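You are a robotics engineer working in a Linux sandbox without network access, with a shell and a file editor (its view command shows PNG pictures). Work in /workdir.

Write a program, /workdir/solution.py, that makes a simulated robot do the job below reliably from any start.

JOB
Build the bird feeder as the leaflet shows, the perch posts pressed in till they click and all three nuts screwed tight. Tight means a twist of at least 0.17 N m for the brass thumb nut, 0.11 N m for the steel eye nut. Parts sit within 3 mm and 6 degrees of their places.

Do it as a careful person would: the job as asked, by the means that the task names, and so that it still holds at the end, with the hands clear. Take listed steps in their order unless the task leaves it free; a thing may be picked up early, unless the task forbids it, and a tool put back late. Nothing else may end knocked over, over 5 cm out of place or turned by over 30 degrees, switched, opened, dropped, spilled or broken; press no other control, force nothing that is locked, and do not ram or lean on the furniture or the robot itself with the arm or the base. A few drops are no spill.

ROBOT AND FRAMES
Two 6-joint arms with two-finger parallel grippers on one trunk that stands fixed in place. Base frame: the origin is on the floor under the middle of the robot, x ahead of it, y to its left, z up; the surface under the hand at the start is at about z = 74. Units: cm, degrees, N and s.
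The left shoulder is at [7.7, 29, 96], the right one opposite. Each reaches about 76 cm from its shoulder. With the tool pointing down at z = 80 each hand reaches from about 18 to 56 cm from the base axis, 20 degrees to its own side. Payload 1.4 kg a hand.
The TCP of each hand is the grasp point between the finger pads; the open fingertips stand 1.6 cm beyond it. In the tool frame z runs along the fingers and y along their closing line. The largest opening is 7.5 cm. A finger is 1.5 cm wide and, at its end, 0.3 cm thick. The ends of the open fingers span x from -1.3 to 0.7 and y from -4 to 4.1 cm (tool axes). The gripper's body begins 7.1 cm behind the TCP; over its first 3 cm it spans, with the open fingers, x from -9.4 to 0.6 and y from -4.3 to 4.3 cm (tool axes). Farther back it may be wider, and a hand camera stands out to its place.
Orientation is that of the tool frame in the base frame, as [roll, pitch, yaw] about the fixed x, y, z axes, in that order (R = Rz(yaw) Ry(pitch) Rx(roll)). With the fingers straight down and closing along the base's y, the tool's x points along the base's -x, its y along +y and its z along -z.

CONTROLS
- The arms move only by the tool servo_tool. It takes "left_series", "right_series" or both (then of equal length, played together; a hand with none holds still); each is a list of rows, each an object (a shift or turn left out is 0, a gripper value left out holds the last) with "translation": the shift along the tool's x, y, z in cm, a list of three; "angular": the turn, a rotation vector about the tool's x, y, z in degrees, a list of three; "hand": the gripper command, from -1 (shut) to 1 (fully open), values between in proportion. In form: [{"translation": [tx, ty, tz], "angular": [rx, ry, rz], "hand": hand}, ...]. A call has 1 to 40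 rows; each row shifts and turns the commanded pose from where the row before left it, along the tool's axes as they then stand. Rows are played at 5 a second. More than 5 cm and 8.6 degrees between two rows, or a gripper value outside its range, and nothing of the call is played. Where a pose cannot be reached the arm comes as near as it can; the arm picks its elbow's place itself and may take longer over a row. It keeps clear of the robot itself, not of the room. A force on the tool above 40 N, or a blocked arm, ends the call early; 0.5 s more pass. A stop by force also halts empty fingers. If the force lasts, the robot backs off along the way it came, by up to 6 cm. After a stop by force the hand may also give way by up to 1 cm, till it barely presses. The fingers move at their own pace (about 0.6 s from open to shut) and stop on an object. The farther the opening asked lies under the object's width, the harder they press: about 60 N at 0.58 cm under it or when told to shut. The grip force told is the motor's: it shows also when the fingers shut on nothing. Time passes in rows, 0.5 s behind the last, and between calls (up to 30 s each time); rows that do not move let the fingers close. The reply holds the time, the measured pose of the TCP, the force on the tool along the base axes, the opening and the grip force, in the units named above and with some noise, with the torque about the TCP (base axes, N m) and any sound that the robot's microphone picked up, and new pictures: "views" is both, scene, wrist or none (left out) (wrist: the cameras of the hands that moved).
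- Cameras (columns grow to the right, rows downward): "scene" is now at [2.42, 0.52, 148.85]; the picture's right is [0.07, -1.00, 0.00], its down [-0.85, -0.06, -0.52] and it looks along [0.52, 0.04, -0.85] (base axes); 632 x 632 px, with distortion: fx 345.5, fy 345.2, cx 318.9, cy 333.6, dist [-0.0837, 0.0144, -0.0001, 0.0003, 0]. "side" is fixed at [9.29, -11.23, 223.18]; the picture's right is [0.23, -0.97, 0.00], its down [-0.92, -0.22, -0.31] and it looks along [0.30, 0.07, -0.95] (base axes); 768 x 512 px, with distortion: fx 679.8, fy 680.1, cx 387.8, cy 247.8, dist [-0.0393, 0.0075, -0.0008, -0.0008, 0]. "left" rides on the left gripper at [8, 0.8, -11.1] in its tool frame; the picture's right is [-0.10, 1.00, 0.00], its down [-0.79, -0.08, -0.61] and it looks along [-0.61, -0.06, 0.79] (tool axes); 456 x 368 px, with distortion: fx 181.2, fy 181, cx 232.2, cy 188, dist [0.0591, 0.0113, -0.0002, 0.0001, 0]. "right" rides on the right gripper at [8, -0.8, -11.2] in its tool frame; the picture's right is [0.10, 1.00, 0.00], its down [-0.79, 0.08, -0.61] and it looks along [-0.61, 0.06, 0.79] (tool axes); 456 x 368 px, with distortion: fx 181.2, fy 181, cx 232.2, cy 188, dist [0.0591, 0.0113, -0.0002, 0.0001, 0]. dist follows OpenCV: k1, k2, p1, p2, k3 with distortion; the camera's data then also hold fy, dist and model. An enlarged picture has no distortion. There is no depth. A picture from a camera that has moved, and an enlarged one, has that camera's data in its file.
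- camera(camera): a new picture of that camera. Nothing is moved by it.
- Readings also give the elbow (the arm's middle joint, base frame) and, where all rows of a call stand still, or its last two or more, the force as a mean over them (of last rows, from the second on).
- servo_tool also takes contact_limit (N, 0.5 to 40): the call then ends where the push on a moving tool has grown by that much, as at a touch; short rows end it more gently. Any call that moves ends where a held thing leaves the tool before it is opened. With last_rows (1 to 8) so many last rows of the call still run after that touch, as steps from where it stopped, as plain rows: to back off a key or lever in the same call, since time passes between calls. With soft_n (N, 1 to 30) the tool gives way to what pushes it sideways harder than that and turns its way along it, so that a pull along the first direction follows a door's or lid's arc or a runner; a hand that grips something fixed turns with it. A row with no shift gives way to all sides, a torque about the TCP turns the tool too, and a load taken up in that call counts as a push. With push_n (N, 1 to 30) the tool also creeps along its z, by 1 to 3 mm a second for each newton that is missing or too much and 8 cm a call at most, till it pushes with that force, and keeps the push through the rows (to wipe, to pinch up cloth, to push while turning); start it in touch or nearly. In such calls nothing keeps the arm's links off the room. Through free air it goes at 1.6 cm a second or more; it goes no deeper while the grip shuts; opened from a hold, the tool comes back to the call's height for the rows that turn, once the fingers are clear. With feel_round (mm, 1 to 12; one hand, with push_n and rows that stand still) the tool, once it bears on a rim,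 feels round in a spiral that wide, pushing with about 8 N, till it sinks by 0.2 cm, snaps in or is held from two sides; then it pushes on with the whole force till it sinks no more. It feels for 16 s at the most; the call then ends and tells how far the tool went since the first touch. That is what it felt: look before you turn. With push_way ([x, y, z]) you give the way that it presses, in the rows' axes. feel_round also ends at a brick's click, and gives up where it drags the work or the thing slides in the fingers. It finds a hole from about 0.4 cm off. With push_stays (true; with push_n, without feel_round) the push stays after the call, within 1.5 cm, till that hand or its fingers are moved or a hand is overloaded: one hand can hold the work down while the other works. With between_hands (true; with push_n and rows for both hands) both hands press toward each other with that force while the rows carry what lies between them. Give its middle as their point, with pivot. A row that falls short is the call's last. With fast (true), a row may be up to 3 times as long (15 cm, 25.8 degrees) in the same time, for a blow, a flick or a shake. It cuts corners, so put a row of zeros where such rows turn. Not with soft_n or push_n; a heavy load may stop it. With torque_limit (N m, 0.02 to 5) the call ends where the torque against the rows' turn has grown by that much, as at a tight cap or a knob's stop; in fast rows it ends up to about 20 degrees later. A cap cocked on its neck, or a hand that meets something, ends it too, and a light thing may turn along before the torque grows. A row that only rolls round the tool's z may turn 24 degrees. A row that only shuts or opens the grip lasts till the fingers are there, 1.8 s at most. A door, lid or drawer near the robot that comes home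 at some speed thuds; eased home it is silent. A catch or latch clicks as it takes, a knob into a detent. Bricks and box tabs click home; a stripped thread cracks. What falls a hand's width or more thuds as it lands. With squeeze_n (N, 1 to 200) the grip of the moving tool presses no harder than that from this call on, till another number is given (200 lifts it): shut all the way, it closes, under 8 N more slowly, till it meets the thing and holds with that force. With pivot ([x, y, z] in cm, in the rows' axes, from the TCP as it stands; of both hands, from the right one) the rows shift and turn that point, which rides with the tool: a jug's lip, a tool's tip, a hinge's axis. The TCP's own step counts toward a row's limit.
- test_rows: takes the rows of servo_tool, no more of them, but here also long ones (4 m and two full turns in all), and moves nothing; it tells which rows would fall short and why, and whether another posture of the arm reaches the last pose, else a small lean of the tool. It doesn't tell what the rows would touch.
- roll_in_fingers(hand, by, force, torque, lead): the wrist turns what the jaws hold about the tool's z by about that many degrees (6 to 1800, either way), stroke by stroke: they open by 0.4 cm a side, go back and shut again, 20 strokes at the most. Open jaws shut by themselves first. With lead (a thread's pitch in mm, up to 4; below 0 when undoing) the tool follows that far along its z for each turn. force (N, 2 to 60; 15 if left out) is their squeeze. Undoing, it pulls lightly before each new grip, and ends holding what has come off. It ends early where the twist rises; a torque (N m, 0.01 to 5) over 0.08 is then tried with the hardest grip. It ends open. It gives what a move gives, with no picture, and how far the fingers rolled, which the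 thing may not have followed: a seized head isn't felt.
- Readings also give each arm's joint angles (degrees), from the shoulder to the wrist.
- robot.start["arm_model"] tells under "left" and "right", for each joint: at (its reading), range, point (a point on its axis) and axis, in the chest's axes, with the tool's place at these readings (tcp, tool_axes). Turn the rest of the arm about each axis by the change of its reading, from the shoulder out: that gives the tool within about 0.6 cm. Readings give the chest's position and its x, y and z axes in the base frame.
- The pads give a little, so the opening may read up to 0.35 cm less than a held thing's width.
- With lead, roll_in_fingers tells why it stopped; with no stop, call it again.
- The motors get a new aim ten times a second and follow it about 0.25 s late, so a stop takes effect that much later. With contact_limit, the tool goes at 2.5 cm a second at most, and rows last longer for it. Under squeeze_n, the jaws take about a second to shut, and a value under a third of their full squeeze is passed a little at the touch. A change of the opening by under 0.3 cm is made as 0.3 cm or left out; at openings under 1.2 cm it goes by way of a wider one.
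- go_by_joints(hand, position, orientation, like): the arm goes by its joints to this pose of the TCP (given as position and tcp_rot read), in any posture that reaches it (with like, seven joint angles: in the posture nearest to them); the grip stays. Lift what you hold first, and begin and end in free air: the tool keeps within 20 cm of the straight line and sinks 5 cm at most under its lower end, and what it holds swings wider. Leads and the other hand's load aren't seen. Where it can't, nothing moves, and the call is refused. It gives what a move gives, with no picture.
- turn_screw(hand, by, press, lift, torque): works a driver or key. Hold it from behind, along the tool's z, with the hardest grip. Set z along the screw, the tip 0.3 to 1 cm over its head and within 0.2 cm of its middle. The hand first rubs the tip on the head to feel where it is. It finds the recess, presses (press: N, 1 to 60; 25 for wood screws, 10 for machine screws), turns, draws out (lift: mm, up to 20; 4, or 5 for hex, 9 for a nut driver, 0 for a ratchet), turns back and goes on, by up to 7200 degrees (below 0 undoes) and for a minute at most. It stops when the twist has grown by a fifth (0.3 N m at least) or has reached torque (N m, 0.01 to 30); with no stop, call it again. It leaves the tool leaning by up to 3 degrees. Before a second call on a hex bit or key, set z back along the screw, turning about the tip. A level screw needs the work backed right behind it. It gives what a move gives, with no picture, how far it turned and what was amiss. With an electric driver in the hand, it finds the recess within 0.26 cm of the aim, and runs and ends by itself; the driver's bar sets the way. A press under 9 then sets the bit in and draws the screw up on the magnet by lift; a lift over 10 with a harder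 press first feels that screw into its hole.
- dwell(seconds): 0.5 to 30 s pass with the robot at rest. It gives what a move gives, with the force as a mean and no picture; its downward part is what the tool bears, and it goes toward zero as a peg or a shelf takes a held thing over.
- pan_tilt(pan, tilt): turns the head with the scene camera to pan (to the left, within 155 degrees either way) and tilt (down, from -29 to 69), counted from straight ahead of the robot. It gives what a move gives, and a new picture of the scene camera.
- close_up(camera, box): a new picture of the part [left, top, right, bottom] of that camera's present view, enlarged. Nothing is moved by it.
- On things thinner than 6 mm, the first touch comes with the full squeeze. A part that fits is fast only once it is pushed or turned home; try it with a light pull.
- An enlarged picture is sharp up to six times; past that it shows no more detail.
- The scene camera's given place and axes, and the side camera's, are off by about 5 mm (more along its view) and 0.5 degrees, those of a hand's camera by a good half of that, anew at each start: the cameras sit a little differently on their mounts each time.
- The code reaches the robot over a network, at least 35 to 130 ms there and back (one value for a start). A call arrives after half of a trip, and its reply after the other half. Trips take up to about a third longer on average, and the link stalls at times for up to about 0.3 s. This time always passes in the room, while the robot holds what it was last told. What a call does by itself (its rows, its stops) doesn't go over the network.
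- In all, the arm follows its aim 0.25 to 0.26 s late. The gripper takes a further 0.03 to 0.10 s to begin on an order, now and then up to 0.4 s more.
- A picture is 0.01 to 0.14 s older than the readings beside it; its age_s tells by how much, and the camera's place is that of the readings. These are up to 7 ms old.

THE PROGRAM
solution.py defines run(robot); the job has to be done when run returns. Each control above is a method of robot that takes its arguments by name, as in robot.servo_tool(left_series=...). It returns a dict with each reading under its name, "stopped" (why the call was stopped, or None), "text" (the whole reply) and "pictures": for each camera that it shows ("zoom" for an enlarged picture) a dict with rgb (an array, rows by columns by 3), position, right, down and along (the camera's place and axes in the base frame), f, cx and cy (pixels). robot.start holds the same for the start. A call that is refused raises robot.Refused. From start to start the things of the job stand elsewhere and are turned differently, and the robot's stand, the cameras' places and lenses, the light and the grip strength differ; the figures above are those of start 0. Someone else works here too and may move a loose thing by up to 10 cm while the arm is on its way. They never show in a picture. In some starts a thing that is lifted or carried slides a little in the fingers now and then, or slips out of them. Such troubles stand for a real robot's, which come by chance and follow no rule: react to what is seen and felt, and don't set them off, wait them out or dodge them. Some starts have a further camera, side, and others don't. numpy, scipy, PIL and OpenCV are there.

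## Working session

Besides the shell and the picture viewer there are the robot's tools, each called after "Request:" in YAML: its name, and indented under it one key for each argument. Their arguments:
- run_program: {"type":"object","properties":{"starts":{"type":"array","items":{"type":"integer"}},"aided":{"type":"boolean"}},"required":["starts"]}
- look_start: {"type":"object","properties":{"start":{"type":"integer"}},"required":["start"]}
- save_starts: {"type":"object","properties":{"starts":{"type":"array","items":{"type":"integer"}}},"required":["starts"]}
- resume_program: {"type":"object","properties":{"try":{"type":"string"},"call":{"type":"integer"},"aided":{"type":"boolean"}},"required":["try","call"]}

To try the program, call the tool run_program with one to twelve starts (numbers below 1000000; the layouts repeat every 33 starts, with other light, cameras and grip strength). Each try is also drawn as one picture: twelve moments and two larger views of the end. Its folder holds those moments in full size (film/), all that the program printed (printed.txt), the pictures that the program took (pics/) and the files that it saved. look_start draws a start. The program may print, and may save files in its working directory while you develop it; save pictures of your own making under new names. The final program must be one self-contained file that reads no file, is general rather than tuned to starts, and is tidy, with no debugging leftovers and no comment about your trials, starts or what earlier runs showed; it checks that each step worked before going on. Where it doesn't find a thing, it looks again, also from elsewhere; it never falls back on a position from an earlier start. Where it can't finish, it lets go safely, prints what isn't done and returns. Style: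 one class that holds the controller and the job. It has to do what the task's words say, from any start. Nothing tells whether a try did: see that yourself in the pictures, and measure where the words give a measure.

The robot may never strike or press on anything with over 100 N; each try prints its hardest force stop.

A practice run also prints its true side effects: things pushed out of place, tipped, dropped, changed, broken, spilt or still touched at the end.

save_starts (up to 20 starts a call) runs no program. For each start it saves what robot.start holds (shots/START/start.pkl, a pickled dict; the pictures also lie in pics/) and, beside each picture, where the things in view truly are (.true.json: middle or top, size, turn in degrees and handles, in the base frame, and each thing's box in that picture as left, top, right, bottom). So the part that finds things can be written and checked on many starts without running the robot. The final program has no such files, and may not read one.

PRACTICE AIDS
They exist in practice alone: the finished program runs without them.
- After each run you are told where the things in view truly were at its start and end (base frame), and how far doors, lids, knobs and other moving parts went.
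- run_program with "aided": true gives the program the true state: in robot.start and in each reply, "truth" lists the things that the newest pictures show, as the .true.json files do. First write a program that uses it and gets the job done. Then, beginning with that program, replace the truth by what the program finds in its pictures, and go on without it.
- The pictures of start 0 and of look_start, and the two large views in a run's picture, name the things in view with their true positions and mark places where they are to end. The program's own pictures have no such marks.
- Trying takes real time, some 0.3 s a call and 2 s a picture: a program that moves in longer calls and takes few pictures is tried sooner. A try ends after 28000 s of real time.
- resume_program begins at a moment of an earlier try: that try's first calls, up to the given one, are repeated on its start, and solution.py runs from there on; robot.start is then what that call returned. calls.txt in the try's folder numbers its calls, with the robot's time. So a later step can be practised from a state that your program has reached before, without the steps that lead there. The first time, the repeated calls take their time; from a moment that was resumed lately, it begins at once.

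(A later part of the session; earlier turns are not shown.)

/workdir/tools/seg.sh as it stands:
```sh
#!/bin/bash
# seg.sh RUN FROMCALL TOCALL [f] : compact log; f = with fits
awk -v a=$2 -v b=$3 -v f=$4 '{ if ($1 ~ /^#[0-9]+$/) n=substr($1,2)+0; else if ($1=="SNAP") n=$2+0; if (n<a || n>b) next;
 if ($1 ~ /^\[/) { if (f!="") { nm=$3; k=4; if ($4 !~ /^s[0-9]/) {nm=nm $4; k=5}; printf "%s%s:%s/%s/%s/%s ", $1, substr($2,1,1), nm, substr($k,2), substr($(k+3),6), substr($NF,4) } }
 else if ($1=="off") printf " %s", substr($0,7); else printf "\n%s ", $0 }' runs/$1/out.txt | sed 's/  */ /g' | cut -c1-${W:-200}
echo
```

```bash
cd /workdir; for s in 11 10; do echo == $s; W=250 tools/seg.sh 030_start$s 25 200 f ; done
```

```text
== 11

#25 5s confirm post 2 [0.82 0.5 ] needs 0.38 colour 0.85 part 1.00 
#26 5s confirm post 3 [0.8 0.57 0.5 0.45] needs 0.38 colour 0.79 part 1.00 
#27 5s confirm post 4 [0.8 0.53] needs 0.38 colour 0.83 part 1.00 
#28 5s confirm thumb 1 [0.72] needs 0.41 colour 0.12 part 1.00 
#29 5s confirm thumb 2 [0.75] needs 0.42 colour 0.14 part 1.00 
#30 5s confirm pan 1 [0.77 0.43 0.19 0.19] needs 0.48 colour 0.77 part 1.00 
#31 5s confirm pan 2 [0.75 0.27 0.3 0.21] needs 0.49 colour 0.78 part 1.00 
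#32 5s confirm bar [0.88] needs 0.34 colour 0.99 part 1.00 
#33 5s confirm eye [0.55 0.59 0.45] needs 0.41 colour 0.94 part 1.00 
missing [] [1]l:ALL/0.70/0.56/0 [2]l:floor/0.80/0.04/0 [3]l:left/0.87/0.54/2 [4]l:ALL/0.70/0.03/0 [5]l:floor/0.81/0.02/0 [6]r:ALL/0.62/1.94/1 [7]r:floor/0.79/0.06/0 [8]r:right/0.84/0.61/2 [9]r:ALL/0.62/0.04/0 [10]r:floor/0.80/0.01/0 
SNAP 43 ('learn_hands', ()) t=35 wall 75 cpu 11 {'servo_tool': 20, 'pan_tilt': 2, 'close_up': 42} 
MOVE eye right RELAY cost 2.8 w2.0 slant 0 grasp [-0. -0.97 0.26 0. 0.8 0.44] [11]r:ALL/0.62/0.49/1 [12]r:eye/0.34/0.23/4 [13]s:eye/0.52/0.03/1 [14]r:eye/0.34/0.15/1 [15]s:eye/0.63/0.09/1 [16]r:eye/0.60/0.14/2 
#55 45s before closing [-0.07 -0.04 -0.01 0. 0. -0.01] [-0.5, 0.3, -0.2] 
#56 47s closed 1.91 2.0 [17]r:eye/0.51/0.17/6 
#58 48s in hand [-0.14 0. 0.02 0.43 -0.04 0.54] 
SNAP 58 picked t=48 wall 98 cpu 12 {'servo_tool': 34, 'pan_tilt': 2, 'close_up': 49} 
#58 48s relay 3.9 0.66 [[ -0.02 0.89 -0.46] [2:-19.3486.12]]/[-0.42//91] [0:-0.3.34]]///4]] [18]r:eye/0.55/0.01/1 [19]l:ALL/0.71/0.26/0 [20]l:floor/0.79/0.11/1 [21]l:eye/0.72/0.45/28 [22]l:eye/0.70/0.31/8 [23]l:eye/0.75/0.10/2 
#68 62s before closing [ 0.09 0.07 -0.01 -0. -0. -0. ] [-0.7, 0.9, 1.0] 
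#69 64s closed 0.6 0.66 [24]l:eye/0.67/0.10/2 
#73 70s in hand [-0.02 -0.01 -0.01 0.26 -0.75 -0.41] 
SNAP 73 relayed t=70 wall 137 cpu 14 {'servo_tool': 65, 'pan_tilt': 2, 'close_up': 56} [25]l:ALL/0.53/0.16/1 [26]l:floor/0.90/0.16/1 [27]l:eye/0.63/0.12/4 
#78 78s put [-0.02 -0.13 -0.03 0. 0.01 0. ] [1.4, -1.1, 4.9] [28]l:eye/0.44/0.24/0 
SET [[-0. 0. 1. ] [27.753:74.01]]///01]] 
MOVE post 1 right RELAY cost 2.8 w4.0 slant 0 grasp [ 0. -1. -0. -0.1 1.05 2.03] [29]r:ALL/0.66/0.24/4 [30]r:post1/0.76/0.15/1 [31]r:post1/0.74/0.20/6 [32]r:post1/0.74/0.15/5 
#94 106s before closing [ 0.11 -0.09 0.02 -0. 0. -0. ] [1.1, -1.0, 4.1] 
#95 107s closed 3.96 4.05 [33]r:post1/0.87/0.18/19 
#97 109s in hand [ 0.03 0.02 0.14 2.24 0.24 -1.59] 
SNAP 97 picked t=109 wall 190 cpu 21 {'servo_tool': 98, 'pan_tilt': 2, 'close_up': 65} 
#97 109s relay 2.4 1.59 [[ -0.07 0.97 -0.25] [3:-20.0189.09]]/[/]/87] [-0.22-:2.84]]///4]] [34]r:post1/0.86/0.07/4 [35]l:ALL/0.67/0.17/1 [36]l:floor/0.89/0.08/0 [37]l:post1/0.00/0.00/0 [38]s:post1/0.00/0.00/0 [39]l:post1/0.00/0.00/0 [40]s:post1/0.00/
#110 126s before closing [-0.04 0.03 -0.07 -0. 0. -0. ] [1.2, -2.3, 0.1] 
#111 127s closed 1.47 1.59 [42]l:post1/0.58/0.08/1 
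#115 134s in hand [ 0.03 -0.01 0. -0.12 -0.76 -0.09] 
SNAP 115 relayed t=134 wall 256 cpu 25 {'servo_tool': 143, 'pan_tilt': 2, 'close_up': 83} [43]l:ALL/0.71/0.36/2 [44]l:floor/0.84/0.11/1 [45]l:post1/0.52/0.02/0 
#120 142s put [ 0.17 -0.02 -0.01 0.01 0. -0. ] [-0.6, -0.6, -0.1] [46]l:post1/0.50/0.22/1 
SET [[ 0. -0. 1. ] [39.82:74.01]]///01]] 
back50 spot [57. 39. 78.8] 1.5324882106317588 6.5 [47]l:ALL/0.80/0.56/2 [48]l:ALL/0.81/0.12/0 
 back50 h 3.99 model 2.78 n [ 0.76 0.01 -0.65] F [-1. 0.2 0.4] lever [-2.01 -1.01 1.48] 
 back50 h 3.93 model 2.80 n [ 0.77 0. -0.64] F [-3.3 0.3 5.1] lever [-5.53 -0.38 -5.53] 
 back50 h 3.97 model 2.94 n [ 0.77 -0. -0.63] F [-5.5 -0.2 9.3] lever [-6.13 -0.56 -5.38] 
back65 spot [57. 39. 81.59] 1.129501130558367 6.5 
cam62 spot [57. 30. 79.6] 2.0 6.0906997 [49]l:ALL/0.63/0.33/3 [50]l:floor/0.00/0.00/0 [51]l:ALL/0.64/0.14/1 [52]l:floor/0.00/0.00/0 
 cam62 h 4.12 model 3.55 n [-0.88 0.01 -0.47] F [-2.2 0.4 -0.6] lever [0.88 0.32 1.67] 
 cam62 h 3.85 model 3.52 n [-0.88 0.01 -0.47] F [-1.4 -0.1 -0.2] lever [ 2.07 -1.57 0.22] 
 cam62 h 3.48 model 3.52 n [-0.88 0.01 -0.47] F [-1.4 -0.2 0.7] lever [-0.88 2.09 1.17] 
 cam62 h 3.29 model 3.55 n [-0.88 0.01 -0.47] F [-1.8 -0.4 3.6] lever [ 7.64 0.24 -5.77] 
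 cam62 h 3.18 model 3.52 n [-0.88 0.01 -0.47] F [-3.6 -0.2 9.9] lever [ 9.82 0.13 -9.9 ] 
side70 spot [57. 27. 77.68] 0.6626690760816814 3.6969 

== 10

#25 5s confirm cup 1 [0.77] needs 0.33 colour 0.75 part 1.00 
#26 5s confirm cup 2 [0.88] needs 0.35 colour 0.72 part 1.00 
#27 5s confirm post 1 [0.8 0.49] needs 0.37 colour 0.92 part 1.00 
#28 5s confirm post 2 [0.78 0.43] needs 0.37 colour 0.93 part 1.00 
#29 5s confirm post 3 [0.79 0.25 0.47] needs 0.38 colour 0.90 part 1.00 
#30 5s confirm post 4 [0.82 0.52 0.82] needs 0.43 colour 0.95 part 0.69 
#31 5s confirm thumb 1 [0.76] needs 0.40 colour 0.37 part 0.97 
#32 5s confirm thumb 2 [0.76] needs 0.51 colour 0.17 part 0.86 
#33 5s confirm pan 1 [0.8 0.52 0.22 0.23] needs 0.48 colour 0.80 part 1.00 
#34 5s confirm pan 2 [0.75 0.62 0.75 0.26] needs 0.50 colour 0.79 part 1.00 
#35 5s confirm bar [0.88] needs 0.35 colour 1.00 part 1.00 
#36 5s confirm eye [0.68 0.68 0.35] needs 0.42 colour 0.93 part 0.98 
missing ['rail 2'] [1]l:ALL/0.72/1.25/1 [2]l:floor/0.83/0.03/0 [3]l:left/0.86/0.58/2 [4]l:ALL/0.72/0.02/0 [5]l:floor/0.84/0.01/0 [6]r:ALL/0.59/0.96/1 [7]r:floor/0.78/0.06/0 [8]r:right/0.82/0.51/3 [9]r:ALL/0.61/0.05/0 [10]r:floor/0.79/0.02/0 
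SNAP 46 ('learn_hands', ()) t=36 wall 77 cpu 11 {'servo_tool': 18, 'pan_tilt': 2, 'close_up': 45} 
MOVE eye right RELAY cost 5.8 w3.2 slant 0 grasp [-0.28 -0.57 0.77 0.3 0.92 1.86] [11]r:ALL/0.58/0.59/1 [12]r:floor/0.00/0.00/0 [13]r:eye/0.50/0.09/9 [14]r:eye/0.54/0.21/4 [15]r:eye/0.59/0.12/3 
#56 50s before closing [ 0.05 -0.16 0.12 0. -0. -0.01] [-5.1, 1.7, 2.3] 
#57 51s closed 3.02 3.22 [16]r:eye/0.54/0.12/2 
#59 52s in hand [ 0. -0. -0.12 -0.3 -0.8 0.11] 
SNAP 59 picked t=52 wall 100 cpu 14 {'servo_tool': 33, 'pan_tilt': 2, 'close_up': 50} 
#59 52s relay 4.7 0.66 [[ -0.23 0.96 0.16] [3:19.17101.38]]/[-0.34//94] [0:-0.3.35]]///5]] [17]r:eye/0.54/0.02/1 [18]l:ALL/0.74/0.47/1 [19]l:floor/0.83/0.06/0 [20]l:eye/0.58/0.48/1 [21]l:eye/0.49/0.09/5 [22]l:eye/0.56/0.20/7 
#70 67s before closing [-0.02 -0.02 -0.06 -0. -0. 0. ] [0.6, 1.4, 0.4] 
#71 69s closed 0.62 0.66 [23]l:eye/0.57/0.24/5 
#75 78s in hand [-0.08 -0.01 -0.1 -0.06 0.17 0.23] 
SNAP 75 relayed t=78 wall 141 cpu 16 {'servo_tool': 65, 'pan_tilt': 2, 'close_up': 56} [24]l:ALL/0.81/0.43/1 [25]l:floor/0.84/0.05/1 [26]l:eye/0.63/0.12/4 
#80 84s put [-0.09 0.06 0.02 0. 0.01 -0. ] [-3.9, 1.2, 12.0] [27]l:eye/0.46/0.11/0 
SET [[-0. -0. 1. ] [40.952:74.]]/// 
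MOVE post 1 right RELAY cost 3.0 w4.0 slant 0 grasp [-0.5 -0.87 0. 0.71 1.03 2.03] [28]r:ALL/0.64/0.36/1 [29]r:floor/0.72/0.14/1 [30]r:post1/0.66/0.14/1 [31]r:post1/0.64/0.09/0 [32]r:post1/0.69/0.04/0 
#93 124s before closing [ 0.05 -0.06 0.16 -0. -0. 0. ] [0.9, -0.4, -0.4] 
#94 126s closed 3.92 4.05 [33]r:post1/0.70/0.16/5 
#96 127s in hand [ 0.06 0. -0.06 0.24 0.74 -0.73] 
SNAP 96 picked t=127 wall 229 cpu 42 {'servo_tool': 116, 'pan_tilt': 2, 'close_up': 66} 
#96 127s relay 1.6 1.59 [[-0.07 1. 0.06] [31.412:92.74]][[/.09//94] [-0.05-:2.89]]///9]] [34]r:post1/0.89/0.02/3 [35]l:ALL/0.64/0.58/2 [36]l:floor/0.00/0.53/0 [37]l:post1/0.00/0.00/0 [38]s:post1/0.00/0.38/0 [39]l:post1/0.00/0.00/0 [40]s:post1/0.00/0.
#110 146s before closing [-0.09 -0.04 -0.04 0. 0. 0. ] [0.6, 0.3, 0.6] 
#111 147s closed 1.46 1.59 [42]l:post1/0.64/0.34/2 
#115 158s in hand [-0.26 -0.01 -0.21 0.06 0.08 0.01] 
SNAP 115 relayed t=158 wall 290 cpu 49 {'servo_tool': 159, 'pan_tilt': 2, 'close_up': 76} [43]l:ALL/0.60/0.23/1 [44]l:floor/0.82/0.06/0 [45]l:post1/0.63/0.01/0 
#120 168s put [-0.03 -0.07 -0.07 -0.01 0. 0. ] [-0.9, -2.0, 8.4] [46]l:post1/0.52/0.19/0 
SET [[ 0. 0. 1. ] [27.832:74.]]/// 
back50 spot [57. 15. 78.8] 0.9492309565733992 3.6969 
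back65 spot [30. 45. 81.59] 1.268094017184334 1.5 
cam62 spot [57. 21. 79.6] 2.0 6.6969 [47]l:ALL/0.77/0.36/6 [48]l:floor/0.89/0.08/1 [49]l:ALL/0.77/0.19/1 [50]l:floor/0.88/0.08/1 
 cam62 h 4.42 model 3.49 n [-0.88 0. -0.48] F [-0.5 0. -0.1] lever [-0.07 -0.38 0.12] 
 cam62 h 4.03 model 3.49 n [-0.88 0. -0.48] F [-1.6 -0.4 -0.1] lever [1.66 0.53 0.63] 
 cam62 h 3.77 model 3.51 n [-0.88 0. -0.47] F [-0.7 0.1 0.7] lever [ 1.86 -0.48 -0.5 ] 
 cam62 h 3.52 model 3.51 n [-0.88 0. -0.47] F [-0.3 -0.1 0.7] lever [ 0.98 1.41 -1.38] 
 cam62 h 3.29 model 3.49 n [-0.88 0. -0.48] F [-0.4 -0.5 1.3] lever [ 1.21 -0.98 -0.84] 
 cam62 h 3.15 model 3.49 n [-0.88 0. -0.48] F [-4.3 1.1 10.2] lever [11.27 -0.19 -8.85] 
side70 spot [57. 15. 77.68] 0.8340434035473485 3.6969 
```

```bash
cd /workdir; grep -A3 -E "^5[0-6] " runs/030_start2/moves.txt | cut -c1-250; ls runs/030_start2 runs/030_start2/film | head -70 | tr '\n' ' '; grep -l "left the tool" runs/*/moves.txt; grep -c . runs/*/moves.txt | awk -F: '$2>100' | tr '\n' ' '
```

```text
51 44.4 (1.5) servo_tool {'squeeze_n': 40} rows[1] r p[31.92, -36.27, 75.6] F[0.6, 0.9, -0.3] M[0.02, 0.01, -0.02] w1.92 f34.3
52 46.0 (3.1) servo_tool {} rows[5] r p[32.02, -36.29, 79.4] F[0.3, -1.1, -1.1] M[-0.02, 0.0, 0.05] w1.92 f35.2
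54 48.6 (3.4) servo_tool {} rows[12] r p[29.67, -29.82, 90.14] F[-1.5, 1.1, -0.5] M[0.0, -0.06, 0.02] w0.0 f0.1
    heard: thud, thud
    stopped in row 5 (right hand): the held thing left the tool; the commanded pose is now the measured one
55 50.2 (1.9) servo_tool {} rows[5] r p[29.52, -29.78, 94.14] F[0.1, 0.0, -0.4] M[-0.02, -0.04, 0.0] w0.0 f0.0
56 51.0 (1.2) go_by_joints {'hand': 'right', 'position': [29.52, -29.78, 94.14], 'like': [-19.5, 7.9, 0.0, 111.6, 78.0, 76.4, 75.5], 'orientation': [-165.79999999999998, -17.0, 80.69999999999999]} rows[0] r p[29.52, -29.78, 94.12] F[0.8, -0.5, 0.3] M
57 54.1 (2.0) servo_tool {} rows[12] r p[-5.37, -49.78, 88.71] F[0.2, 1.7, -0.1] M[0.0, -0.02, -0.03] w0.0 f0.1
70 76.7 (9.1) servo_tool {} rows[15] r p[35.63, -20.77, 81.49] F[0.7, -0.4, 0.2] M[-0.01, 0.03, 0.01] w6.4 f0.0
73 78.1 (0.7) servo_tool {} rows[2] r p[35.77, -20.88, 77.39] F[0.8, 0.4, -0.7] M[0.01, 0.01, -0.03] w6.4 f0.2
runs/030_start2: calls.txt f0001.jpg f0003.jpg f0004.jpg f0006.jpg f0008.jpg f0009.jpg f0011.jpg f0012.jpg f0013.jpg f0014.jpg f0015.jpg f0015.pkl f0016.jpg f0017.jpg f0019.jpg f0038.jpg f0039.jpg f0040.jpg f0041.jpg f0042.jpg f0042.pkl f0043.jpg f0043.pkl f0044.jpg f0046.jpg f0046.pkl f0047.jpg f0047.pkl f0048.jpg f0048.pkl f0049.jpg f0049.pkl f0050.jpg f0050.pkl film film.png moves.txt out.txt pics printed.txt snap0043.pkl snap0053.pkl snap0054.pkl snap0069.pkl snap0079.pkl snap0101.pkl snap0104.pkl snap0108.pkl snap0112.pkl snap0116.pkl snap0117.pkl solution.py survey33.jpg survey69.jpg  runs/030_start2/film: 00_0s.png 01_10s.png 02_26s.png 03_31s.png 04_44s.png 05_56s.png 06_82s.png 07_95s.png 08_112s.png 09_119s.png 10_134s.png 11_144s.png runs/026_start0/moves.txt
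runs/030_start2/moves.txt
runs/015_start8/moves.txt:122 runs/020_start8/moves.txt:127 runs/021_start8/moves.txt:190 runs/022_start10/moves.txt:209 runs/022_start18/moves.txt:183 runs/022_start8/moves.txt:134 runs/026_start10/moves.txt:953 runs/028_start10/moves.txt:176 runs/028_start11/moves.txt:206 runs/028_start2/moves.txt:307 runs/028_start8/moves.txt:313 runs/029_start10/moves.txt:460 runs/029_start11/moves.txt:673 runs/029_start6/moves.txt:345 runs/029_start8/moves.txt:629 
```

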